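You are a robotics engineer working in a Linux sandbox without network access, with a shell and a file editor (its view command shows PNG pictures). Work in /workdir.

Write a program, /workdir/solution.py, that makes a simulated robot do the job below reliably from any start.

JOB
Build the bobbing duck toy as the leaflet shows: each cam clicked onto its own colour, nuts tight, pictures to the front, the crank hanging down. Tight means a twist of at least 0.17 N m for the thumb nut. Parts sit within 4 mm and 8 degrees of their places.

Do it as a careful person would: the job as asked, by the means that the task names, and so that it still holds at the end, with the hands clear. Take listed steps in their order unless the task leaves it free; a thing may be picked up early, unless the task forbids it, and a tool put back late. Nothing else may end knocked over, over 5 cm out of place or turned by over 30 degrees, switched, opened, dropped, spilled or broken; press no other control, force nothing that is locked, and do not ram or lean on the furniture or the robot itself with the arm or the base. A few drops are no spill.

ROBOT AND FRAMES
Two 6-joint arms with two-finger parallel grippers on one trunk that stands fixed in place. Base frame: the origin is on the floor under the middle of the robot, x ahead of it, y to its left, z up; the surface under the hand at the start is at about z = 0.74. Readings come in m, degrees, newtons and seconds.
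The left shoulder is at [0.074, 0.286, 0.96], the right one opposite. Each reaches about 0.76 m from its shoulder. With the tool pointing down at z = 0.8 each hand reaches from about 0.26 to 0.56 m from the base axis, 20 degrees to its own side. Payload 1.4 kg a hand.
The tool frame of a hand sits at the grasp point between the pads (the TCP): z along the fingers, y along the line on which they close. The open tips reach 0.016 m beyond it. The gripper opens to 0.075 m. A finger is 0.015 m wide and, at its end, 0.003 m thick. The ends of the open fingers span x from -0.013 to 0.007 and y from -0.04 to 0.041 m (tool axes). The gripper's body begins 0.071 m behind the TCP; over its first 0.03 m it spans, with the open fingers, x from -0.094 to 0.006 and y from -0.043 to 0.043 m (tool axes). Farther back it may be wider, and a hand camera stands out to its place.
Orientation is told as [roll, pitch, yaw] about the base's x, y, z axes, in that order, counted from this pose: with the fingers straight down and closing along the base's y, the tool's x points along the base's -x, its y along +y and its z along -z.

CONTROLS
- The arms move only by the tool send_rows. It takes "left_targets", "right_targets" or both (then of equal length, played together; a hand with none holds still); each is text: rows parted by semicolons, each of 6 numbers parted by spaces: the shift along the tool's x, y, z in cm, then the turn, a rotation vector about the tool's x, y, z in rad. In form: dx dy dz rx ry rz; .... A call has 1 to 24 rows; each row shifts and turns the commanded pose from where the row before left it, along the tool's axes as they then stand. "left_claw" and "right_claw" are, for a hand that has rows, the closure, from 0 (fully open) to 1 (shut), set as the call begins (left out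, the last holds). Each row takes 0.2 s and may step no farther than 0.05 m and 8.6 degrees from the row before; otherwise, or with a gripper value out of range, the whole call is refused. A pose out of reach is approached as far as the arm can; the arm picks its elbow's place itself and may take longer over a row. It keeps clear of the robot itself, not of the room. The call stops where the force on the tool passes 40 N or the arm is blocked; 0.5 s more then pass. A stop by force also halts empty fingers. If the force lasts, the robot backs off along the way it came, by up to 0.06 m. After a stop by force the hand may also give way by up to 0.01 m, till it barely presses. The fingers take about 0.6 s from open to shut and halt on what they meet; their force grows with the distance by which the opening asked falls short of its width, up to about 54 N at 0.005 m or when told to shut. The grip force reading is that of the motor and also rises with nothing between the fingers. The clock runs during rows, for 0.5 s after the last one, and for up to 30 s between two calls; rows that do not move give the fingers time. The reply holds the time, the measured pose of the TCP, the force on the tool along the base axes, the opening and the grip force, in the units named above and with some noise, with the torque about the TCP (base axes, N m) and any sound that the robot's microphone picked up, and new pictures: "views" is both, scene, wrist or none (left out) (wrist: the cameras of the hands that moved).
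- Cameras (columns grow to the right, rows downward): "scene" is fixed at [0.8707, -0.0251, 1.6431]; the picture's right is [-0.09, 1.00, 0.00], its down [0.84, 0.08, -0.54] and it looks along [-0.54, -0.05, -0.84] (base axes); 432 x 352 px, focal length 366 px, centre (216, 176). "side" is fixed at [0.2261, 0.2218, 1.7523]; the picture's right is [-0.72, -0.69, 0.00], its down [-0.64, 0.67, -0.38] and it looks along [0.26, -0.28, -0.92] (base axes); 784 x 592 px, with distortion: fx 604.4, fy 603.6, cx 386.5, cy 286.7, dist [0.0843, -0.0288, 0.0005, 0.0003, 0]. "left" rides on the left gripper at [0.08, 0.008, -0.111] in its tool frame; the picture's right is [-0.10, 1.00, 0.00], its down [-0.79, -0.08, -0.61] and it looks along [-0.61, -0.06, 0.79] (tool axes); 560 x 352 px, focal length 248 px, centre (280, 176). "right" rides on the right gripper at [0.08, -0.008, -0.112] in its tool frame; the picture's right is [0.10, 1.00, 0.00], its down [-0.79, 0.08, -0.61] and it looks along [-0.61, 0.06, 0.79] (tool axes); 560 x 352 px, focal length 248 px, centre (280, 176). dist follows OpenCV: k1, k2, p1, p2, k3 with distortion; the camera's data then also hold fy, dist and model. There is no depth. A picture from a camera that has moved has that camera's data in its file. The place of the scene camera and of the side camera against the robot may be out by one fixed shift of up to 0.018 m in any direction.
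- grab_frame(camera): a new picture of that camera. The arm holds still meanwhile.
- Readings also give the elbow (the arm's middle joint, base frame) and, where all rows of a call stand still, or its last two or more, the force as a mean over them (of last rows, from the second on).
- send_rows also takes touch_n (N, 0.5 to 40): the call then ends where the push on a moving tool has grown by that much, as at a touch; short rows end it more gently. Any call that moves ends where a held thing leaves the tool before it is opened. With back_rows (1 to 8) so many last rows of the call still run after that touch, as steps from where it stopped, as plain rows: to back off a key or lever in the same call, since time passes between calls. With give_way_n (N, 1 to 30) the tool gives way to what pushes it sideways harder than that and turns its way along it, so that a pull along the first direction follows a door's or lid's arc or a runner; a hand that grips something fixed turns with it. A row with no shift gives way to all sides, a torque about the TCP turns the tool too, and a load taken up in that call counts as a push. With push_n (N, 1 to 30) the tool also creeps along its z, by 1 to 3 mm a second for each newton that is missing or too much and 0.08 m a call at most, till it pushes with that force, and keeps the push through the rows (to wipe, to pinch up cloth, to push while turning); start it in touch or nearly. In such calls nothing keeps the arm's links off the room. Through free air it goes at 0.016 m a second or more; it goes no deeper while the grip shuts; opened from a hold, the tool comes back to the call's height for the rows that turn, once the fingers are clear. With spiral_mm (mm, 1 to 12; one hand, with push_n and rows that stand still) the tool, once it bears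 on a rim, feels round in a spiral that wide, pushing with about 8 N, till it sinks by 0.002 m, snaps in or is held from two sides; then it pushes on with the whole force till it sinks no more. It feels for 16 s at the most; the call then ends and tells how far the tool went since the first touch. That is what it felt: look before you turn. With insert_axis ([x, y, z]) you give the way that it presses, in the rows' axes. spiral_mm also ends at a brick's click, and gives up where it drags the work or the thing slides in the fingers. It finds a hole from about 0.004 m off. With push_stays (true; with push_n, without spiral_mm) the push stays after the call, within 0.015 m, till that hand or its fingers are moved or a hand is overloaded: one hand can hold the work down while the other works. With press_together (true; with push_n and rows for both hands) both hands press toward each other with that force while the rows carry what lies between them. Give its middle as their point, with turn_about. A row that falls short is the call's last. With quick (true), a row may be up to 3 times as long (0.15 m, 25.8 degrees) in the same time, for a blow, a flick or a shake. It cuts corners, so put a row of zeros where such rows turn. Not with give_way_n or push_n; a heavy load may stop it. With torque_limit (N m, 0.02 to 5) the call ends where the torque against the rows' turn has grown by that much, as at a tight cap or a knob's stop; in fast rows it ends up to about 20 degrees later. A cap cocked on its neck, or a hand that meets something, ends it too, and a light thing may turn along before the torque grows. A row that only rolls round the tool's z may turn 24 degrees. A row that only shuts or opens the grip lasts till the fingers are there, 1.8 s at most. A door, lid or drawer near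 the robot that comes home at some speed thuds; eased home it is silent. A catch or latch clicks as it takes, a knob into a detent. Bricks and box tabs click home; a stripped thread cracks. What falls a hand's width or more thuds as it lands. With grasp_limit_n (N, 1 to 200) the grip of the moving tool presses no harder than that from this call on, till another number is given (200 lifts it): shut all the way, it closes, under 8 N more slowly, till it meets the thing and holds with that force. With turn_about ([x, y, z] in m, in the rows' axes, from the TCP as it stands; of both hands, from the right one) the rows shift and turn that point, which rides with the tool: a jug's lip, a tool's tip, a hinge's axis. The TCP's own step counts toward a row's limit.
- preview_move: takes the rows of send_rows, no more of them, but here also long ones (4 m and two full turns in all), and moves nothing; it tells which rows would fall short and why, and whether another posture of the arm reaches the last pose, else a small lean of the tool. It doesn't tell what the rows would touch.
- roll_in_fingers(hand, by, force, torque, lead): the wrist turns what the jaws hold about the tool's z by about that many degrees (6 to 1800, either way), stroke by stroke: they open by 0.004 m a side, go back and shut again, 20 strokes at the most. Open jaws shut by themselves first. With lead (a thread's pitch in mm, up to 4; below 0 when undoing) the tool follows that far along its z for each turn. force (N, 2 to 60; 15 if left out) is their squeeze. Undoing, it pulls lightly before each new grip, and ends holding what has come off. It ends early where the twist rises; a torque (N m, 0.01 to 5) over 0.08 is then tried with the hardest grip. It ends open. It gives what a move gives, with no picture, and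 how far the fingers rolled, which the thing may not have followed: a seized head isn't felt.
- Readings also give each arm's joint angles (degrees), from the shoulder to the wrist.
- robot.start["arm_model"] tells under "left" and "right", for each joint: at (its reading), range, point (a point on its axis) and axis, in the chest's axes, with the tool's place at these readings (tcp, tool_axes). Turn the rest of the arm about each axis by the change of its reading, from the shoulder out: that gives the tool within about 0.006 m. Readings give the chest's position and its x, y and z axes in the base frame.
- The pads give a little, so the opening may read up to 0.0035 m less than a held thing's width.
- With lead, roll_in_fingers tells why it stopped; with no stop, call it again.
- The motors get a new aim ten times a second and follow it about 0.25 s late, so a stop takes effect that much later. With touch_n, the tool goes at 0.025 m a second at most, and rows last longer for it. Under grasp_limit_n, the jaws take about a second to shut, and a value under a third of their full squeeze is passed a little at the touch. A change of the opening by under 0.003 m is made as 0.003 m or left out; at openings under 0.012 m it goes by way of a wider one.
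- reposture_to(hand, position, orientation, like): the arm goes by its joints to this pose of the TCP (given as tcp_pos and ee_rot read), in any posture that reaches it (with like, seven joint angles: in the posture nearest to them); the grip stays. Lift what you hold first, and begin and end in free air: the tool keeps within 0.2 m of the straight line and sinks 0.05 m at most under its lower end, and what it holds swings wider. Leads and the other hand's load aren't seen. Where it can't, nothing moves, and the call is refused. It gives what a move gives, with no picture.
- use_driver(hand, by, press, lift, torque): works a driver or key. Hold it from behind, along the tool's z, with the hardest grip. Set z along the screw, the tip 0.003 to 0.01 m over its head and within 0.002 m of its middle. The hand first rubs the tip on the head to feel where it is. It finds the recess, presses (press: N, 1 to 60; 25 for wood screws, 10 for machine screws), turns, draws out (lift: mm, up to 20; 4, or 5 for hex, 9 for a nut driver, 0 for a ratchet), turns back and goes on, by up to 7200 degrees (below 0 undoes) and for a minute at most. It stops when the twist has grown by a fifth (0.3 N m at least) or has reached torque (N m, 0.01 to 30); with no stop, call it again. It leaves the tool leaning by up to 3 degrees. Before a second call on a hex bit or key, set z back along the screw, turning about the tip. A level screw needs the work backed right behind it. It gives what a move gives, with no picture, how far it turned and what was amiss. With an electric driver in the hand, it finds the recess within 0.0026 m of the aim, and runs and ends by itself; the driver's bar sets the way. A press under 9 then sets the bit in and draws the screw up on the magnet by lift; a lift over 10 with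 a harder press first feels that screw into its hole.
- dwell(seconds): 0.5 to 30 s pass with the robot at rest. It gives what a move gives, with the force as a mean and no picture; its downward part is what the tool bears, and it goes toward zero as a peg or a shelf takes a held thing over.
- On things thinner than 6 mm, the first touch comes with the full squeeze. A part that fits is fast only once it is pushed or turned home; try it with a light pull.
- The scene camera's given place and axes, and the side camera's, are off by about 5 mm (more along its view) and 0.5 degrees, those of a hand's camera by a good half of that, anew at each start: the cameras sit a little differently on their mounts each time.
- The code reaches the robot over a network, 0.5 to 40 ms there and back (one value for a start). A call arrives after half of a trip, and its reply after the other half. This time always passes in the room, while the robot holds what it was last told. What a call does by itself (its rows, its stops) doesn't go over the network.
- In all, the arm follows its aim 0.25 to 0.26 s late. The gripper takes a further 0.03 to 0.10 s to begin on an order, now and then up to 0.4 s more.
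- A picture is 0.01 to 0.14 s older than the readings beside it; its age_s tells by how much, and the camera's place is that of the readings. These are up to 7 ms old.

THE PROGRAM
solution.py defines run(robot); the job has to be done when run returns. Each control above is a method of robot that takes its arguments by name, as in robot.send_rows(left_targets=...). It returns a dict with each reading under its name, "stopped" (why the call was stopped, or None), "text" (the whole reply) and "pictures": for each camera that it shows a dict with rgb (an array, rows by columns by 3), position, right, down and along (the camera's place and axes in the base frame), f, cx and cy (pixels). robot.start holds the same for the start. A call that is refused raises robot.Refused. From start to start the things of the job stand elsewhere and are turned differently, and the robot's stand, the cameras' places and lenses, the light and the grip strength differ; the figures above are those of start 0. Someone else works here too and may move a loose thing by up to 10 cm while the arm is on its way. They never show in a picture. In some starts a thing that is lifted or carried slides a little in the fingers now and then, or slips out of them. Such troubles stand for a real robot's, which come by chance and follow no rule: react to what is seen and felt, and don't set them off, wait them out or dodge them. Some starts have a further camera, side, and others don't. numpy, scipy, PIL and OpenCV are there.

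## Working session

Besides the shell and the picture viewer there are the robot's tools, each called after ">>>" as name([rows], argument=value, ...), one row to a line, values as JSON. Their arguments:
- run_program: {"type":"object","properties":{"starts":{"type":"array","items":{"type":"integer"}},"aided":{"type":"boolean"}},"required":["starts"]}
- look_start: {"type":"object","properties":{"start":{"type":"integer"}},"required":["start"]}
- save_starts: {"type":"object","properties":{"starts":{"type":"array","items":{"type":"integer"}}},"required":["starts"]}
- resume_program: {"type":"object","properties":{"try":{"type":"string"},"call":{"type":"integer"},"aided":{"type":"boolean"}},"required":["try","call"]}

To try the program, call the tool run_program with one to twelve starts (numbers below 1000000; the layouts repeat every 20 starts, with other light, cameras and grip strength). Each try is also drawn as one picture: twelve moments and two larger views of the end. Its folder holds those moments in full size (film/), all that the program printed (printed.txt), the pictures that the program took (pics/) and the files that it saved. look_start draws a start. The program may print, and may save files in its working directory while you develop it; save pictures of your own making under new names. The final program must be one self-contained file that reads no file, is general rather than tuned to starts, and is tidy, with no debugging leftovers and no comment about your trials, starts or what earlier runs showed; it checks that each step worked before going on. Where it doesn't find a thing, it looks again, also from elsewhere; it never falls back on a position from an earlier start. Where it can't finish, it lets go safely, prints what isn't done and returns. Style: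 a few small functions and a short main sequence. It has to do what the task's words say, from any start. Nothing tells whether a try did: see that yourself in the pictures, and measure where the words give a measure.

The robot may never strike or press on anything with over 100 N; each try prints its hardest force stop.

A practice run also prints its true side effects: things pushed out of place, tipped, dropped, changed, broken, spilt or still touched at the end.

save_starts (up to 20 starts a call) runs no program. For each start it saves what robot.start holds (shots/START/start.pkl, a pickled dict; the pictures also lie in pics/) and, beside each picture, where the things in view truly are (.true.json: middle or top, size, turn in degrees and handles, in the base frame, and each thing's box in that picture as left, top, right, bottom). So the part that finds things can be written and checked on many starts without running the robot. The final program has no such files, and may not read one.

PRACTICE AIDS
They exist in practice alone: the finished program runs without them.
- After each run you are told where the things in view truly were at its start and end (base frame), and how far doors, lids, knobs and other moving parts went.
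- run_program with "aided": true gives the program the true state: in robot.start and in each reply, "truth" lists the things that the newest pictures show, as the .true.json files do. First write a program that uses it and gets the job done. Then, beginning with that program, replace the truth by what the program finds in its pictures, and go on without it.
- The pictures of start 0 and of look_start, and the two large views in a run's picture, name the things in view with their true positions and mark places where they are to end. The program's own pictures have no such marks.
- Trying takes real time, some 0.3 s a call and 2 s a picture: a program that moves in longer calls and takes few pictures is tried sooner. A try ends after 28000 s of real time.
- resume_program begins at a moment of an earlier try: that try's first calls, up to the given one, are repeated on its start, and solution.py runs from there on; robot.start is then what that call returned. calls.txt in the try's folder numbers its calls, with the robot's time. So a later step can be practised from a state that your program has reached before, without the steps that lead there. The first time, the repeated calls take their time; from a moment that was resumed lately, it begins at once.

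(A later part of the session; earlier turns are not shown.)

```bash
cd /workdir && cat src/75_fastening.py; grep -n "bulrush" runs/053_start153/log.txt | tail -15; ls runs/053_start153 | head -20; grep -h "TROUBLE" runs/053_*/log.txt
```

```text
# ----------------------------------------------------------------- fastening

SNUG, TIGHT = 0.2, 0.34
FREE_RUN = 360 * (THREAD - 1)
HANDLE = (0, -135, -22)
DUCK_MIDDLE = 16 * Z


def snap_on(bench, hand, place):
    """Turns the crank down by the held cam, and presses the cam until it clicks."""
    cam = hand.held
    bench.turn_shaft(place.body, 0)
    hand.line(place.pose(min(place.height(cam), 0)) @ hand.grasp, 3)
    for force in (14, 19, 24, 29, 34):
        if "snap" not in hand.heard:
            press(hand, place, force)
    if "snap" not in hand.heard:
        hand.line(place.pose(place.depth + 6) @ hand.grasp, 3)
        if place.height(cam) > 3:
            raise Trouble(f"the {cam.name} did not click")
    hand.grasp, cam.tight = inverse(place.pose()) @ hand.tool(), True


def straighten(bench, hand, place):
    """Stands a rod upright and square in its hole by the duck that sits on it."""
    bench.centre(place.body)
    hand.line(shifted(place.pose(place.height(hand.held) - 1), X) @ hand.grasp, 2)


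def on_thread(bench, nut):
    return bench.base.pose @ nut.goal @ pose(max(THREAD - nut.turned / 360, 0) * Z)


def on_nut(bench, nut, heading):
    """The hand's pose on a nut: it leans so that the wrist stays over the stud."""
    return on_thread(bench, nut) @ pose(11 * Z, turn(Z, heading) @ turn(Y, -15) @ POINTING_DOWN) @ pose(-PAD)


def sweep(bench, hand, nut):
    """A long clockwise run of headings through which a hand can turn a nut, from one pair of flats to another."""
    for leeway in (5, 3, 1):
        runs = itertools.groupby(range(270, -270, -5), lambda heading: hand.leeway(on_nut(bench, nut, heading)) > leeway)
        longest = max((list(headings) for reached, headings in runs if reached), key=len, default=[0])
        if len(longest) > 24:
            break
    return longest[:(len(longest) - 1) // 6 * 6 + 1]


def stroke(bench, hand, nut, headings):
    """Turns the gripped nut, in ever shorter steps as it comes down; true once it is tight."""
    stiff = 0
    while headings:
        count = 1 if stiff else 3 if nut.turned > FREE_RUN else 14
        steps, headings = headings[:count], headings[count:]
        nut.turned += 5 * len(steps)
        hand.follow([hand.joints_at(on_nut(bench, nut, heading)) for heading in steps], 7 if count > 3 else 14)
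        stiff = (stiff + 1) * (hand.twist > SNUG)
        if hand.twist > TIGHT + 0.06 * (stiff < 2) or stiff > 6:
            return True
    return False


def tighten(bench, nut):
    """Runs a nut down its stud, stroke by stroke, until it is tight. Bearing down keeps the base from turning."""
    hand = max(bench.hands, key=lambda hand: len(sweep(bench, hand, nut)) * (2 + SIDE[hand.side] * np.sign(nut.goal[1, 3])))
    first, *headings = sweep(bench, hand, nut)
    if not headings:
        raise Trouble(f"the {nut.name} is out of reach")
    hand.set_opening(opening_for(NUT_WIDTH))
    approach(bench, hand, lambda: on_nut(bench, nut, first), lambda view: None, 5)
    for _ in range(round(1.5 * 360 * THREAD / 5 / len(headings))):
        close_in(hand, on_nut(bench, nut, first))
        hand.set_opening(0)
        gripped = abs(hand.width - NUT_WIDTH) < 4
        nut.tight = gripped and stroke(bench, hand, nut, headings)
        nut.pose = on_thread(bench, nut)
        hand.relax()
        hand.set_opening(opening_for(NUT_WIDTH))
        if nut.tight or not gripped:
            break
        hand.follow([hand.joints_at(on_nut(bench, nut, heading)) for heading in [first, *headings][-4::-3]], quick=True)
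        bench.look(hand)
    hand.line(bench.way_out(hand, hand.tool(), bench.relief()), 6)
    if not nut.tight:
        raise Trouble(f"the {nut.name} is not tight")


def crank_angle(bench, shaft):
    """How far the crank is from hanging straight down, as seen from beside the toy."""
    for view in views(bench, [apply(shaft.pose, HANDLE)], (70, 40, 100, 0), (25, 10, 40), (10, 0, 90)):
        if view.shows([shaft], 30):
            bench.find_shaft(view, shaft)
            return bench.shaft_angle(shaft)
    raise Trouble("the crank is not in sight")


def coax(bench, part, grip, place, openings, watch=lambda view: None):
    """Moves a mounted part within its play: the fingers shut step by step where it is to be."""
    planner = Planner(bench, part, [grip])
    for planner.slack in SLACKS:
        shut = planner.rate(place(), np.full(len(planner.grasps), min(openings)), 0)
        ratings = np.minimum(planner.rate_taking(place()), shut) * (planner.merits == 1)
        if ratings.max() > 0:
            break
    else:
        raise Trouble(f"the {part.name} is out of reach")
    side, i = np.unravel_index(ratings.argmax(), ratings.shape)
    hand, grasp = bench.hands[side], planner.grasps[i]
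    hand.set_opening(planner.openings[i])
    approach(bench, hand, lambda: place() @ grasp, watch, 5)
    hand.line(place() @ grasp, 3)
    hand.settle(place() @ grasp, within=0.6)
    for opening in openings:
        hand.set_opening(opening)
    bench.move(part, place())
    let_go(bench, hand)


def set_crank(bench, shaft, angle):
    def hanging():
        return pose(shaft.pose[:3, 3], bench.base.pose[:3, :3] @ turn(Y, angle))

    coax(bench, shaft, (HANDLE, X, 30), hanging, (30, 21, 13))
    bench.turn_shaft(shaft, 0)


def hang_crank(bench, shaft, within):
    """Sets the crank until it hangs down within some degrees, allowing each time for what it fell short by."""
    angle, aim = crank_angle(bench, shaft), 0
    for _ in range(4):
        if abs(angle) > within:
            set_crank(bench, shaft, aim)
            angle = crank_angle(bench, shaft)
            aim = np.clip(aim - 0.7 * angle, -8, 8)
    if abs(angle) > 7:
        raise Trouble("the crank does not hang straight down")


def duck_offset(bench, duck):
    """How far a duck has leant forward or back from its place, within the play of its rod."""
    bench.centre(duck.parent)
    for view in close_views(bench, duck):
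        if view.shows([duck], 50) and bench.find_in_play(view, duck):
            return apply(inverse(bench.base.pose @ duck.goal) @ duck.pose, DUCK_MIDDLE)[0]
    duck.lose()
    raise Trouble(f"the {duck.name} is not seen in its place")


def set_duck(bench, duck, shift):
    def upright():
        return pose(apply(duck.pose, DUCK_MIDDLE), bench.base.pose[:3, :3]) @ pose(shift * X - DUCK_MIDDLE)

    coax(bench, duck, (DUCK_MIDDLE, X, 25), upright, (31, 27.5, 24, 20.7, 17.5, 33), lambda view: bench.find_in_play(view, duck))


def true_up(bench, ducks):
    """Tips the duck that leans most just past upright, where its rod rests on the other side of the hole, until all stand well."""
    aims = {(duck, side): 1.6 * side for duck in ducks for side in (1, -1)}
    for attempt in range(10):
        offsets = {duck: duck_offset(bench, duck) for duck in ducks}
        duck = max(ducks, key=lambda duck: abs(offsets[duck]))
        if abs(offsets[duck]) < 2.4 + 0.12 * attempt:
            return
        side = -np.sign(offsets[duck])
        set_duck(bench, duck, aims[duck, side] - offsets[duck])
        aims[duck, side] += 0.5 * side
        aims[duck, -side] = -1.3 * side
    raise Trouble("the ducks lean")
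504:[815 1462]    fit right bulrush ok 0.86/67 (-0.1 -0.4 0.0 | 0.1 0.0 -0.6) s0
506:[821 1468] put right bulrush -> base (-48.7 -72.0 24.0 | 0.0 -3.0 0.0)
508:[824 1477]    fit right bulrush ok 0.89/61 (0.1 0.2 -0.1 | 0.1 -0.0 0.0) s0
510:[827 1480]    fit right bulrush ok 0.88/59 (0.1 0.3 -0.1 | 0.2 -0.0 0.1) s1
515:[839 1504]    fit right bulrush ok 0.86/105 (0.0 0.5 0.0 | -0.3 0.5 -0.0) s1
516:[839 1504] DONE right bulrush (-0.0 -0.0 0.0 | -0.0 0.0 -0.0)
517:[839 1504] CHECKPOINT carry left bulrush call 839
518:[839 1504] take left bulrush left w4 lean 0 leeway 27
520:[843 1517]    fit left bulrush ok 0.85/47 (-0.2 -0.0 0.0 | -0.0 0.0 -0.4) s0
522:[845 1520]    fit left bulrush ok 0.83/47 (-0.4 0.1 -0.0 | -0.0 0.1 -1.5) s1
524:[849 1525] put left bulrush -> base (-48.7 72.0 24.0 | 0.0 -3.0 0.0)
526:[852 1532]    fit left bulrush ok 0.88/43 (0.2 -0.5 0.2 | -0.1 -0.1 -0.0) s1
528:[854 1534]    fit left bulrush ok 0.89/40 (-0.0 -0.7 0.2 | -0.3 0.1 -0.1) s1
533:[867 1552]    fit left bulrush ok 0.91/112 (0.2 -0.3 0.1 | 0.0 0.1 0.2) s1
534:[867 1552] DONE left bulrush (0.0 0.0 0.0 | 0.0 0.0 -0.0)
calls.txt
ck
film
film.png
log.txt
look
pics
printed.txt
sends.pkl
solution.py
[680 1241] TROUBLE the red cam's duck is not where it was
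```

```bash
cd /workdir && cat src/00_head.py src/10_geometry.py src/20_model.py
```

```text
"""Builds the bobbing duck toy.

Lengths are in millimetres and poses are 4 x 4 matrices. The kit frame has its
origin on the mat under the middle of the toy, x away from the robot, y to the
left and z up.
"""
import contextlib
import functools
import itertools

import cv2
import numpy as np
from scipy.linalg import block_diag
from scipy.optimize import lsq_linear
from scipy.spatial import ConvexHull, cKDTree
from scipy.spatial.transform import Rotation
# ------------------------------------------------------------------ geometry

X, Y, Z = np.eye(3)
inverse = np.linalg.inv


def pose(position=(0, 0, 0), rotation=np.eye(3)):
    matrix = np.eye(4)
    matrix[:3, :3], matrix[:3, 3] = rotation, position
    return matrix


def turn(axis, degrees):
    return Rotation.from_rotvec(np.multiply(axis, np.radians(degrees))).as_matrix()


def rotvec(rotation):
    return Rotation.from_matrix(rotation[:3, :3]).as_rotvec()


def apply(matrix, points):
    return np.asarray(points, float) @ matrix[:3, :3].T + matrix[:3, 3]


def nudged(matrix, step):
    """The pose after a shift and a turn (six numbers) along its own axes."""
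    return matrix @ pose(step[:3], Rotation.from_rotvec(step[3:]).as_matrix())


def difference(start, end):
    """The six numbers that nudge one pose into another."""
    relative = inverse(start) @ end
    return np.r_[relative[:3, 3], rotvec(relative)]


def shifted(matrix, shift):
    return pose(shift) @ matrix


def tilted(point, degrees):
    return pose(point, turn(Y, degrees)) @ pose(np.negative(point))


def rectangle(u, v, width, height):
    return [(u + a * width / 2, v + b * height / 2) for a, b in ((-1, -1), (1, -1), (1, 1), (-1, 1))]


def arc(u, v, radii, first, last, count):
    angles = np.radians(np.linspace(first, last, count))
    return [tuple(point) for point in np.c_[np.cos(angles), np.sin(angles)] * radii + (u, v)]


def circle(u, v, radius, sides=20):
    return arc(u, v, radius, 0, 360, sides + 1)[:-1]


def mirrored(half):
    """An outline from its half with positive first coordinates."""
    return list(half) + [(-u, v) for u, v in half[::-1] if u > 1e-6]


def wound(outline, sense):
    outline = np.array(outline, float)
    u, v = outline.T
    return outline if sense * (u @ np.roll(v, -1) - v @ np.roll(u, -1)) > 0 else outline[::-1]


class Shape:
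    """A body made of lofts: corners, flat faces and the edges between them."""

    def __init__(self):
        self.corners = np.zeros((0, 3))
        self.edges = np.zeros((0, 4), int)
        self.normals = np.zeros((0, 3))
        self.loops, self.paints = [], []

    def add_face(self, loops, normal, paint):
        self.loops.append(loops)
        self.normals = np.vstack([self.normals, normal / np.linalg.norm(normal)])
        self.paints.append(paint)
        return len(self.loops) - 1

    def add_walls(self, rings, caps, paint):
        """Joins rings of as many corners each, from one cap to the other."""
        count = len(rings[0])
        numbers = len(self.corners) + np.arange(count * len(rings)).reshape(-1, count)
        self.corners = np.vstack([self.corners, *rings])
        self.loops[caps[0]].append(numbers[0])
        self.loops[caps[1]].append(numbers[-1])
        below = np.full(count, caps[0])
        for lower, upper in zip(numbers, numbers[1:]):
            loops = np.c_[lower, np.roll(lower, -1), np.roll(upper, -1), upper]
            a, b, c, d = self.corners[loops.T]
            walls = np.array([self.add_face([loop], normal, paint) for loop, normal in zip(loops, np.cross(c - a, d - b))])
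            self.edges = np.r_[self.edges, np.c_[loops[:, :2], walls, below], np.c_[loops[:, 1:3], walls, np.roll(walls, -1)]]
            below = walls
        self.edges = np.r_[self.edges, np.c_[loops[:, 2:], below, np.full(count, caps[1])]]

    def loft(self, axes, sections, paint, holes=(), ends=None):
        """Adds outlines that are drawn in two axes, each at its level along the third."""
        frame = np.eye(3)[["xyz".index(name) for name in axes]]
        caps = [self.add_face([], sign * frame[2], end) for sign, end in zip((-1, 1), ends or (paint, paint))]

        def ring(level, outline, sense):
            return np.c_[wound(outline, sense * np.linalg.det(frame)), np.full(len(outline), level)] @ frame

        self.add_walls([ring(level, outline, 1) for level, outline in sections], caps, paint)
        for hole in holes:
            self.add_walls([ring(sections[end][0], hole, -1) for end in (0, -1)], caps, "hole")
        return self

    def prism(self, axes, outline, low, high, paint, holes=(), ends=None):
        return self.loft(axes, [(low, outline), (high, outline)], paint, holes, ends)

    def box(self, x, y, length_x, length_y, low, high, paint, holes=(), ends=None):
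        return self.prism("xyz", rectangle(x, y, length_x, length_y), low, high, paint, holes, ends)

    def cloud(self, spacing):
        """Points all over the four-cornered faces."""
        points = [self.corners]
        for loop in (loops[0] for loops in self.loops if len(loops[0]) == 4):
            a, b, c, d = self.corners[loop]
            lengths = np.linalg.norm([[b - a, c - d], [d - a, c - b]], axis=2).max(1)
            s, t = (grid.reshape(-1, 1) for grid in np.meshgrid(*(np.linspace(0, 1, int(n / spacing) + 2) for n in lengths)))
            points.append((a + (b - a) * s) * (1 - t) + (d + (c - d) * s) * t)
        points = np.concatenate(points)
        return points[np.unique(np.round(points / spacing * 2), axis=0, return_index=True)[1]]


@functools.lru_cache(maxsize=None)
def cloud_of(shape):
    return shape.cloud(4)
# ----------------------------------------------------------------- the things

MAT_HEIGHT, TABLE_TOP = 749.0, -3
MAT_X, MAT_Y = (-180, 160), (-380, 380)
GRID_LINES = np.array([((x, MAT_Y[0], 0), (x, MAT_Y[1], 0)) for x in range(-170, 160, 20)]
                      + [((MAT_X[0], y, 0), (MAT_X[1], y, 0)) for y in range(-370, 380, 20)], float).swapaxes(0, 1)
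STUDS = ((16, 80), (16, -80))
SEATS = {"red": 45, "green": 0, "blue": -45}
CAMS = {"red": ((17.9, 17.9), 6.0, 14.4), "green": ((22.0, 15.9), 0.0, 12.3), "blue": ((18.9, 18.9), -5.0, 15.5)}
BASE_TOP, AXLE, DECK_BOTTOM, DECK_TOP, STUD_TOP = 18.0, 54.0, 88.0, 104.0, 118.0
RACK_TOP, TAB, ROD_LENGTH, SOCKET, THREAD, NUT_WIDTH = 15.0, 13.0, 78.0, 12.5, 6.0, 25.0
CARDS = ("wave", "bulrush", "frog")
QUARTER = pose(rotation=turn(Z, 90))
FINGER_SECTIONS = ((-71, -90, 3, 24.5), (-60, -89, 3, 24.5), (-49.8, -65.2, 2, 23.8), (-40, -48, 1.5, 20),
                   (-26, -42.5, 1.9, 14.05), (-10.4, -28.3, 0.9, 7.45), (3, -16.5, 0.1, 5.05), (16, -4.4, 0.1, 2.65))
FULL_OPENING, PAD, TIP = 75.1, 9.0 * Z, 16.0 * Z


def finger_shape(side):
    return Shape().loft("xyz", [(z, [(x, side * y) for x, y in ((heel, inner), (6.1, inner), (6.1, outer), (heel, outer))])
                                for z, heel, inner, outer in FINGER_SECTIONS], "finger")


FINGERS = {side: finger_shape(side) for side in (1, -1)}
PALM = Shape().box(-44, 0, 100, 86, -101, -71, "finger").box(-44, 0, 60, 60, -150, -101, "finger")
WRIST = Shape().box(-44, 0, 90, 90, -260, -150, "finger").box(28, 0, 84, 24, -130, -118, "finger")
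WRIST.box(89, 0, 38, 48, -140, -101, "finger")

LEAFLET = Shape().box(300, 0, 180, 500, 0, 80, "card").box(315, 0, 150, 500, 80, 320, "card")

# The robot's own stand in the base frame, and the room round it that the arms have to leave free.
STAND = Shape().box(0, 0, 326, 1100, 0, 859, "finger")
SHELF_FRONT, SHELF_TOP = 160.0, 895.0
SHELF = Shape().box(0, 0, 2 * SHELF_FRONT, 1100, 0, SHELF_TOP, "finger")
SHELF.prism("xyz", circle(60, 300, 65), SHELF_TOP, 1030, "finger").prism("xyz", circle(60, -300, 65), SHELF_TOP, 1030, "finger")


def racks_shape():
    shape = Shape().box(125, 270, 26, 190, 0, RACK_TOP, "wood").box(125, -270, 26, 170, 0, RACK_TOP, "wood")
    for x in (-80, -10, 55):
        shape.box(x, 270, 22, 190, 0, RACK_TOP, "wood")
    fork = np.add(mirrored([(16, 0), (16, 46), (5.4, 46), (5.4, 35)]), (120, 0))
    for y in (115, -85):
        shape.prism("xzy", fork, y - 4.5, y + 4.5, "wood")
    return shape


def base_shape():
    shape = Shape().box(5, 0, 80, 250, 0, BASE_TOP, "wood", [rectangle(0, y, 41, 9.3) for y in (100, -100)])
    slots = [rectangle(-48, y, 4.5, length) for y, length in ((0, 23), (72, 14), (-72, 14))]
    shape.box(-48.5, 0, 27, 250, 0, BASE_TOP, "wood", slots, ("wood", "grass"))
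    for stud in STUDS:
        shape.prism("xyz", circle(*stud, 2.9, 12), BASE_TOP, STUD_TOP, "steel")
    return shape


def cheek_shape():
    half = [(20, -TAB), (20, 0), (29, 0), (29, 70), (8.3, 70), (5.35, 66), (5.35, 31)]
    return Shape().prism("xzy", mirrored(half), -4.5, 4.5, "wood")


def shaft_shape():
    shape = Shape()
    for low, high in ((-94.7, -50.6), (-39.4, -5.6), (5.6, 39.4), (50.6, 94.7)):
        shape.prism("xzy", circle(0, 0, 6.9), low, high, "wood")
    for colour, y in SEATS.items():
        shape.prism("xzy", rectangle(0, 0, 10, 10), y - 5.6, y + 5.6, colour)
    shape.prism("xzy", circle(0, 0, 5), 94.7, 110, "wood").prism("xzy", circle(0, 0, 5), -110, -94.7, "wood")
    shape.prism("xzy", arc(0, 0, 7.9, 0, 180, 9) + arc(0, -22, 7.9, 180, 360, 9), -117, -110, "wood")
    return shape.prism("xzy", circle(0, -22, 6.7), -141, -117, "red")


def cam_shape(colour):
    radii, middle, foot = CAMS[colour]
    rim = arc(0, middle, radii, -np.degrees(np.arcsin(foot / radii[1])), 90, 12)
    slot = [(5.25, 5.1), (5.25, middle - foot + 2), (6.5, middle - foot)]
    return Shape().prism("xzy", mirrored(slot + rim), -5, 5, colour)


def deck_shape():
    holes = [circle(*stud, 3.65, 12) for stud in STUDS] + [rectangle(0, y, 11, 11) for y in SEATS.values()]
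    holes += [rectangle(19, 0, 4.6, 51.2), rectangle(-19, 0, 4.6, 37.3)]
    return Shape().box(0, 0, 58, 224, 0, DECK_TOP - DECK_BOTTOM, "wood", holes, ("wood", "pond"))


def nut_shape():
    shape = Shape().prism("xyz", circle(0, 0, 6.5, 12), 0, 4, "olive", [circle(0, 0, 3.1, 12)], ("brass", "brass"))
    return shape.prism("xyz", circle(0, 0, 12.85, 12), 4, 14, "olive", [circle(0, 0, 3.1, 12)], ("brass", "brass"))


def card_shape(half, tab, paint):
    outline = mirrored([(tab / 2, -TAB), (tab / 2, 0)] + half)
    return Shape().prism("yzx", outline, -2, 2, "card", ends=(paint, "card"))


def wave_shape(length, height, teeth, tab, paint):
    crest = [(length / 2 * (1 - i / teeth), height - 5 * (i % 2)) for i in range(teeth + 1)]
    return card_shape([(length / 2, 0)] + crest, tab, paint)


def frog_shape():
    half = [(20, 0), (22.8, 3.5), (20.5, 6.5), (15.5, 7.8), (16.6, 13), (15.8, 19), (13, 24)]
    return card_shape(half + arc(8, 27.3, 5.3, -10, 160, 6) + [(0, 28.3)], 22, "leaf")


def bulrush_shape():
    side = [(13, 0), (15, 32), (11.3, 32), (12.6, 41)] + arc(10, 48.5, (3.9, 9), -30, 210, 7) + [(7, 41), (5.7, 32)]
    return card_shape(side + [(2.9, 32), (2.9, 55)] + arc(0, 62.5, (3.9, 9), -20, 90, 4), 13, "reed")


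def rod_shape():
    return Shape().box(0, 0, 10, 10, 0, ROD_LENGTH, "oak")


def duck_shape():
    breast = [(11, 0), (14.5, 3.5), (15.8, 8.5), (14.7, 13), (11.5, 16.5), (14.3, 18.8), (16, 21.4)]
    head = [(20.5, 22), (22.5, 23.6), (20.5, 25.2)] + arc(8.3, 24.4, 8.2, 10, 215, 10)
    back = [(-4, 18.8), (-11, 16.3), (-18.6, 21.7), (-15.3, 6.5), (-13.8, 3), (-11, 0)]
    return Shape().prism("yzx", breast + head + back, -8.5, 8.5, "yellow")


class Body:
    """A thing in the room; its pose is None as long as it has not been found."""

    def __init__(self, name, shape, place=None):
        self.name, self.shape, self.pose, self.goal = name, shape, place, np.eye(4)


class Part(Body):
    """A part of the toy: what it sits on, its place on the base, how far it slides in, and where it can be held.

    A grip is a point, a closing direction and a width. A makeshift grip only serves to stand the part up.
    """

    def __init__(self, name, shape, parent, goal, depth, grips, turns=1, rack=None, makeshift=()):
        super().__init__(name, shape, rack)
        self.kind, self.middle = name.split()[-1], cloud_of(shape).mean(0)
        self.broad_side = np.eye(3)[np.ptp(shape.corners, axis=0).argmin()]
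        self.parent, self.goal, self.depth, self.rack = parent, pose(goal), depth, rack
        self.grips, self.makeshift = grips, list(makeshift)
        self.symmetries = [pose(rotation=turn(Z, 360 * i / turns)) for i in range(turns)]
        self.mounted, self.last_seen, self.losses, self.vain_tries = False, None, 0, []
        self.turned, self.tight = 0.0, False

    def lose(self):
        self.last_seen, self.pose, self.mounted, self.losses = self.pose, None, False, self.losses + 1

    def is_loose(self):
        return self.rack is None or self.pose[2, 2] < 0.9

    def home(self):
        """Where the part rests once it is put in its place: a nut at the start of its thread."""
        return self.parent.pose @ self.homes()[0] @ pose(THREAD * Z * (self.kind == "nut"))

    def is_home(self):
        """Whether the part sits in its place, where the shaft and the nuts may turn."""
        misses = np.array([difference(self.home(), self.pose @ symmetry) for symmetry in self.symmetries])
        misses[:, 4:] *= (self.kind != "shaft", self.kind != "nut")
        return ((np.linalg.norm(misses[:, :3], axis=1) < 3.8) & (np.degrees(np.linalg.norm(misses[:, 3:], axis=1)) < 7)).any()

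    def homes(self):
        """The poses that are right for the part, on what it sits on."""
        return [inverse(self.parent.goal) @ self.goal @ symmetry for symmetry in self.symmetries]


def frame_parts(base):
    cheek_grips = [((0, 0, z), X, 58) for z in (58, 45)] + [((x, 0, 58), Y, 9) for x in (17, -17)] + [((0, 3, 58), X, 58)]
    cheeks = [Part(f"{side} cheek", cheek_shape(), base, (0, 100 * sign, BASE_TOP), TAB, cheek_grips, 2,
                   pose((125, 270 + 50 * sign, RACK_TOP)) @ QUARTER, [((0, 3, z), X, 58) for z in (32, 8)])
              for side, sign in (("right", -1), ("left", 1))]
    shaft_grips = [((0, y, 0), turn(Y, lean) @ X, 13.8) for lean in (0, -15, 15, -30, -45) for y in (-22, 22)]
    shaft = Part("crank shaft", shaft_shape(), base, (0, 0, AXLE), 39, shaft_grips, 1, pose((120, 15, 40)))
    cams = []
    for colour, y in reversed(SEATS.items()):
        radii, middle, foot = CAMS[colour]
        grips = [((0, side, middle), X, 2 * radii[0]) for side in (0, 3, -3)]
        askew = [((0, 3 * side, middle), way, 2 * np.hypot(*(radii * way[::2])))
                 for side in (1, -1) for way in (turn(Y, 35) @ X, turn(Y, -35) @ X)]
        cams.append(Part(f"{colour} cam", cam_shape(colour), shaft, (0, y, AXLE), 5 + foot - middle, grips, 2, makeshift=askew))
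    deck_grips = [((lean / 20, 0, 10 + lean / 2), turn(Y, lean) @ X, 58 + lean / 9) for lean in (0, 3, 6)]
    deck = Part("pond deck", deck_shape(), base, (0, 0, DECK_BOTTOM), STUD_TOP - DECK_BOTTOM, deck_grips, 1, pose((-135, 0, 0)))
    nut_grips = [((0, 0, 10), turn(Z, 15 + 30 * i) @ X, NUT_WIDTH) for i in range(6)]
    nuts = [Part(f"{side} nut", nut_shape(), base, (*stud, DECK_TOP), STUD_TOP - DECK_TOP, nut_grips, 12,
                 makeshift=[((0, 0, 6), way, width) for _, way, width in nut_grips])
            for side, stud in zip(("left", "right"), STUDS)]
    return [*cheeks, shaft, *cams, deck, *nuts], deck


def scenery_parts(base, deck):
    sizes = (("teal", -19, -10, 150, 19, 7, 36), ("navy", 19, 55, 112, 30, 5, 50))
    waves = [Part(f"{paint} wave", wave_shape(length, height, teeth, tab, paint), deck, (x, 0, DECK_TOP), TAB,
                  [((0, 0, height - 7), X, 4)], 1, pose((rack, 290, RACK_TOP)))
             for paint, x, rack, length, height, teeth, tab in sizes]
    rods, ducks = [], []
    for (colour, y), rack in zip(SEATS.items(), (-210, -270, -330)):
        foot = AXLE + CAMS[colour][1] + CAMS[colour][0][1]
        grips = [((0, y, ROD_LENGTH - 12), axis, 10) for y, axis in ((0, X), (0, Y), (3, X))]
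        rods.append(Part(f"{colour} cam's rod", rod_shape(), deck, (0, y, foot), DECK_TOP - foot, grips, 4, pose((125, rack, 1)),
                         [((0, 3, ROD_LENGTH / 2), X, 10)]))
        rods[-1].symmetries += [pose(ROD_LENGTH * Z, turn(X, 180)) @ symmetry for symmetry in rods[-1].symmetries]
        ducks.append(Part(f"{colour} cam's duck", duck_shape(), rods[-1], (0, y, foot + ROD_LENGTH - SOCKET), SOCKET,
                          [((0, 0, 12), X, 17)], makeshift=[((x, 2, 22.6), turn(X, 2.6) @ Y, 41) for x in (2, -2)]))
    rushes = [Part(f"{side} bulrush", bulrush_shape(), base, (-48, 72 * sign, BASE_TOP), TAB, [((0, 0, 63), X, 4)], 1,
                   pose((-80, 270 + 65 * sign, RACK_TOP))) for side, sign in (("right", -1), ("left", 1))]
    grips = [((0, y, z), X, 4) for y, z in ((0, 24), (8, 28), (-8, 28))]
    frog = Part("card frog", frog_shape(), base, (-48, 0, BASE_TOP), TAB, grips, 1, pose((-80, 270, RACK_TOP)))
    return [*waves, *rods, *ducks, *rushes, frog]


def kit_parts(base):
    """The parts in the order of the leaflet."""
    frame, deck = frame_parts(base)
    return frame + scenery_parts(base, deck)
```

```bash
cd /workdir && cat src/45_hand.py src/50_planning.py
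```

```text
# --------------------------------------------------------------------- hands

FRICTION_BAND = np.radians([0.3, 0.62, 0.36, 0.24, 0.26, 0.24])
BACKLASH = np.radians([0.1, 0, 0, 0, 0.03, 0])
FLEX = np.array([0.05, 0.05, 0.05, 0.09, 0.09, 0.09])
STIFFNESS = 1000 * np.array([80, 80, 80, 10, 10, 10])
MOST_SAG = np.radians([0.15, 0.4, 0.35, 0.3, 0.25, 0.6])
STILL = np.radians(0.02)
JOINT_ERRORS = np.radians([0.4, 0.4, 0.5, 2.5, 1.5, 2.5])
SHOULDER_PLAY = np.radians([0, 1.2, 0, 0, 0, 0])


class Trouble(Exception):
    """A step did not work out."""


class Calibration:
    """A Kalman filter for the errors of both arms' joint readings, for how each arm stands, and for where the kit lies.

    An arm stands so that its errors cancel where the tool is held straight ahead of the shoulder.
    """

    def __init__(self):
        self.kit = pose((400, 0, MAT_HEIGHT))
        self.spots = {side: pose((430, 300 * SIDE[side], 1000)) for side in SIDE}
        self.columns = {"left": np.arange(12), "right": np.arange(12, 24)}
        self.offsets, self.footings, spreads = {}, {}, []
        for side, spot in self.spots.items():
            jacobian = forward(side, joints_for(side, spot @ pose(rotation=POINTING_DOWN)))[1]
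            tie = -np.r_[jacobian[:3], np.outer(Y, SHOULDER_PLAY > 0)]
            self.offsets[side], self.footings[side] = SHOULDER_PLAY, nudged(spot, tie @ SHOULDER_PLAY)
            root = np.r_[np.eye(6), tie] * JOINT_ERRORS
            spreads.append(root @ root.T + block_diag(np.zeros((6, 6)), covariance(1, 0.2)))
        self.spread = block_diag(*spreads, np.diag(np.square([40, 40, 2, np.radians(3)])))

    def frame(self, side):
        """The base frame as an arm has it, in the kit frame."""
        return inverse(self.kit) @ self.footings[side] @ inverse(self.spots[side])

    def tool(self, side, joints):
        return self.frame(side) @ forward(side, joints + self.offsets[side])[0]

    def joints(self, side, tool):
        return joints_for(side, inverse(self.frame(side)) @ tool) - self.offsets[side]

    def slopes(self, side, joints):
        """How the tool's pose, in its own axes, changes with each of the unknowns."""
        place, jacobian = forward(side, joints + self.offsets[side])
        slopes, footing = np.zeros((6, len(self.spread))), lever(inverse(place) @ self.spots[side])
        slopes[:, self.columns[side]] = np.c_[np.kron(np.eye(2), place[:3, :3].T) @ jacobian, footing]
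        slopes[:, -4:] = -lever(inverse(self.frame(side) @ place))[:, [0, 1, 2, 5]]
        return slopes

    def tool_spread(self, side, joints):
        slopes = self.slopes(side, joints)
        return slopes @ self.spread @ slopes.T

    def moved(self, side, change):
        columns = self.columns[side][:6]
        self.spread[columns, columns] += np.radians(0.13) ** 2 * min(np.linalg.norm(change), 1) + np.radians(0.015) ** 2

    def update(self, side, joints, tool, doubt):
        spread = self.tool_spread(side, joints)
        gain = self.spread @ self.slopes(side, joints).T @ inverse(spread)
        step = gain @ difference(self.tool(side, joints), tool)
        self.spread = self.spread - gain @ (spread - doubt) @ gain.T
        self.kit = nudged(self.kit, np.r_[step[-4:-1], 0, 0, step[-1]])
        for name, columns in self.columns.items():
            self.offsets[name] = self.offsets[name] + step[columns[:6]]
            self.footings[name] = nudged(self.footings[name], step[columns[6:]])
        self.offsets[side] = self.offsets[side] + self.joints(side, tool) - joints


def between(start, end, count):
    """Poses at even steps along the straight way from one pose to another."""
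    step = difference(start, end)
    return [nudged(start, step * part) for part in np.arange(1, count + 1) / count]


class Hand:
    """One arm: it moves its tool through the kit frame, allowing for the friction of its joints."""

    def __init__(self, robot, side, calibration):
        self.robot, self.side, self.calibration, self.partner = robot, side, calibration, None
        self.sag = np.zeros(6)
        self.held, self.grasp, self.first_grasp, self.held_width = None, None, None, 0.0
        self.heard, self.twist, self.retries = "", 0.0, 0
        self.joints = read_joints(side, robot.start)
        self.read(robot.start)
        picture = robot.start["pictures"][side]
        axes = Rotation.from_matrix(np.c_[picture["right"], picture["down"], picture["along"]]).as_matrix()
        self.mount = inverse(forward(side, self.joints)[0]) @ pose(np.multiply(picture["position"], 1000), axes)
        self.mount_spread = covariance(2.5, 0.2)
        self.take_up_command()

    def read(self, reply, aim=None):
        motors = read_joints(self.side, reply)
        if aim is not None:
            strain = aim - self.sag - motors
            motors = motors - FLEX * (strain - strain.clip(-FRICTION_BAND, FRICTION_BAND))
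        joints = np.clip(self.joints, motors - BACKLASH, motors + BACKLASH)
        self.calibration.moved(self.side, joints - self.joints)
        self.joints, self.width = joints, 1000 * reply[f"{self.side}_gripper_width"]
        self.reply = reply
        self.heard += "".join(line for line in reply["text"].splitlines() if line.startswith("heard"))
        if self.held:
            self.held.pose = self.tool() @ inverse(self.grasp)

    def tool(self):
        return self.calibration.tool(self.side, self.joints)

    def joints_at(self, tool):
        return self.calibration.joints(self.side, tool)

    def leeway(self, tool):
        """The degrees left to the nearest limit, of the joints as they read or as they truly stand."""
        joints = self.joints_at(tool)
        return np.minimum(joint_leeway(joints), joint_leeway(joints + self.calibration.offsets[self.side]) + 2)

    def allowed(self, tool, points, slack=0):
        """Whether the robot, going by its own readings, sees points of the hand clear of its stand."""
        x, _, z = apply(forward(self.side, self.joints_at(tool) + self.sag)[0], points).T
        return not ((x < SHELF_FRONT + 11 - 3 * slack) & (z < SHELF_TOP + 3)).any()

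    def take_up_command(self):
        """Sets the commanded pose to the one that holds the arm where it is; the robot may refuse that near its own body."""
        self.aim = self.joints + self.sag
        self.command = forward(self.side, self.aim)[0]
        position = self.command[:3, 3] / 1000
        angles = Rotation.from_matrix(self.command[:3, :3] @ POINTING_DOWN).as_euler("xyz", degrees=True)
        try:
            self.read(self.robot.reposture_to(hand=self.side, position=list(position), orientation=list(angles)))
            self.in_step = True
        except self.robot.Refused:
            self.in_step = False

    def send(self, aims, **options):
        """Plays joint aims as rows; false if the robot stopped on the way, which resets the commands of both arms."""
        length = 3 if options.get("quick") else 1
        aims = [part for a, b in zip([self.aim, *aims], aims)
                for part in np.linspace(a, b, int(row_share(self.side, a, b) / length) + 2)[1:]]
        for first in range(0, len(aims), 24):
            rows, command = rows_text(self.command, [forward(self.side, aim)[0] for aim in aims[first:first + 24]])
            reply = self.robot.send_rows(**{f"{self.side}_targets": rows}, **options)
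            self.twist = reply[f"{self.side}_wrist_torque"][2]
            if reply["stopped"] or "out of reach" in reply["text"]:
                for hand in (self, self.partner):
                    hand.read(reply)
                    hand.take_up_command()
                self.check_hold()
                return False
            self.aim, self.command = aims[:first + 24][-1], command
            self.read(reply, self.aim)
            self.check_hold()
        return True

    def check_hold(self):
        if self.held and self.width < 0.25 * self.held_width:
            part, self.held = self.held, None
            part.lose()
            raise Trouble(f"the {part.name} slipped out of the fingers")

    def lead(self, change, share=1.0):
        """How far ahead of the joints the aim has to be to keep them moving that way."""
        return self.sag + share * FRICTION_BAND * np.sign(change) * (np.abs(change) > STILL)

    def follow(self, path, weight=0.0, **options):
        """Moves through joint angles, bearing down with some newtons."""
        changes = np.diff([self.joints, *path], axis=0)
        aims = [(self.joints, self.lead(changes[0], 0.6))] if len(path) > 1 else []
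        aims += [(joints, self.lead(change)) for joints, change in zip(path, changes)]
        return self.send([joints + lead + self.strain(joints, -weight * Z, PAD) for joints, lead in aims], **options)

    def line(self, target, step=15.0, **options):
        shift, angle = np.linalg.norm(difference(self.tool(), target).reshape(2, 3), axis=1)
        count = int(max(shift / step, np.degrees(angle) / min(step, 6))) + 1
        return self.follow([self.joints_at(tool) for tool in between(self.tool(), target, count)], **options)

    def miss(self, target, tip):
        """How far the tool is from a target: at a point that it carries, and in degrees."""
        tool = self.tool()
        return apply(target, tip) - apply(tool, tip), np.degrees(rotvec(target[:3, :3] @ tool[:3, :3].T))

    def strain(self, joints, force, tip):
        """How far the aim has to lie beyond the joints for a point to push with a force."""
        place, jacobian = forward(self.side, joints + self.calibration.offsets[self.side])
        slopes = jacobian[:3] + np.cross(jacobian[3:].T, place[:3, :3] @ tip).T
        return slopes.T @ self.calibration.kit[:3, :3] @ force * (1 + FLEX) / STIFFNESS

    def push(self, target, force, tip, **options):
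        """Aims at a target, and so far beyond it that a point would push there with a force."""
        aim = self.joints_at(target) + self.sag + self.strain(self.joints, force, tip)
        return self.send(list(np.linspace(self.aim, aim, 4)[1:]), **options)

    def relax(self):
        self.send([self.joints + self.sag])

    def settle(self, target, tip=PAD, within=0.9, tries=6):
        """Closes in on a target in free air, and learns meanwhile how far the arm sags."""
        for _ in range(tries):
            shift, angles = self.miss(target, tip)
            if np.linalg.norm(shift * (1, 1, 0.5)) < within and np.linalg.norm(angles) < 0.6 * within:
                return True
            before, wanted = self.joints, self.joints_at(target)
            change = (wanted - before) * (np.abs(wanted - before) > 0.3 * FRICTION_BAND)
            self.follow([before + change])
            short = (before + change - self.joints).clip(-FRICTION_BAND, FRICTION_BAND) * (change != 0)
            self.sag = (self.sag + 0.35 * short).clip(-MOST_SAG, MOST_SAG)
        return False

    def cloud(self):
        """Points all over the gripper and what it holds."""
        points = gripper_cloud(round(self.width))
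        return np.r_[points, apply(inverse(self.grasp), cloud_of(self.held.shape))] if self.held else points

    def set_opening(self, opening):
        closure = float(np.clip(1 - opening / FULL_OPENING, 0, 1))
        self.send([self.joints + self.sag] * 3, **{f"{self.side}_claw": closure})

    def hold(self, part, planned):
        """Notes how a part sits between the shut fingers: as it was seen, but squared up and centred by the pads."""
        step = difference(planned @ pose(PAD), inverse(part.pose) @ self.tool() @ pose(PAD)) * (1, 0, 1, 0, 1, 0)
        self.held, self.grasp = part, nudged(planned @ pose(PAD), step) @ pose(-PAD)
        self.first_grasp, self.held_width, self.heard = self.grasp, self.width, ""
        part.vain_tries, self.retries = [], 0

    def bodies(self):
        tool = self.tool()
        fingers = [Body(f"finger {self.side} {sign}", shape, tool @ pose(sign * self.width / 2 * Y))
                   for sign, shape in FINGERS.items()]
        return [Body(f"palm {self.side}", PALM, tool), *fingers]
# ------------------------------------------------------------------ planning

MAP_CORNER, MAP_SIZE = np.array([-400, -600]), (800, 1200)
MARGINS = (0, 1, 2, 3, 5, 7, 10, 14)
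ROOMY, HEADROOM = MARGINS[-1], 15
WAYS_OUT = [Z] + [turn(Z, heading) @ turn(Y, lean) @ Z for lean in (25, 50) for heading in range(0, 360, 45)]


@functools.lru_cache(maxsize=None)
def gripper_cloud(opening):
    fingers = [cloud_of(FINGERS[side]) + side * opening / 2 * Y for side in FINGERS]
    return np.concatenate(fingers + [PALM.cloud(7), WRIST.cloud(9)])


def upward_faces(bodies):
    """The faces that look up, from the lowest to the highest: height, outline on the map and paint."""
    faces = []
    for body in bodies:
        corners = apply(body.pose, body.shape.corners)
        for i in np.flatnonzero(body.shape.normals @ body.pose[2, :3] > 0.05):
            loop = corners[body.shape.loops[i][0]]
            outline = np.round((loop[:, :2] - MAP_CORNER)[:, ::-1] * 16).astype(np.int32)
            faces.append((loop[:, 2].max(), outline, body.shape.paints[i]))
    return sorted(faces, key=lambda face: face[0])


class Relief:
    """The height of whatever stands on the table, to keep a hand that comes from above clear of it."""

    def __init__(self, bodies):
        heights = np.full(MAP_SIZE, TABLE_TOP, np.float32)
        for height, outline, _ in upward_faces(bodies):
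            cv2.fillPoly(heights, [outline], float(height), shift=4)
        self.layers = {margin: cv2.dilate(heights, cv2.getStructuringElement(cv2.MORPH_ELLIPSE, (2 * margin + 1,) * 2))
                       + margin for margin in MARGINS}

    def free_spots(self):
        """The middles of the widest free patches of the mat."""
        x, y = np.indices(MAP_SIZE) + MAP_CORNER[:, None, None]
        room = cv2.distanceTransform((self.layers[0] <= 0).astype(np.uint8), cv2.DIST_L2, 5)
        room *= (MAT_X[0] + 35 < x) & (x < MAT_X[1] - 35) & (MAT_Y[0] + 35 < y) & (y < MAT_Y[1] - 35)
        for _ in range(8):
            widest = room.argmax()
            yield x.flat[widest], y.flat[widest]
            room *= np.hypot(x - x.flat[widest], y - y.flat[widest]) > 80

    def cells(self, points):
        return np.ravel_multi_index(np.round(points[:, :2] - MAP_CORNER).astype(int).T, MAP_SIZE, mode="clip")

    def shortfall(self, points, margin):
        """How much higher the points would have to be to keep that margin."""
        return (self.layers[margin].take(self.cells(points)) - points[:, 2]).max()

    def clearance(self, points):
        if points[:, 2].min() < 0.6:
            return -1
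        cells = self.cells(points)
        kept = itertools.takewhile(lambda margin: (self.layers[margin].take(cells) <= points[:, 2]).all(), MARGINS)
        return max(kept, default=-1)
```

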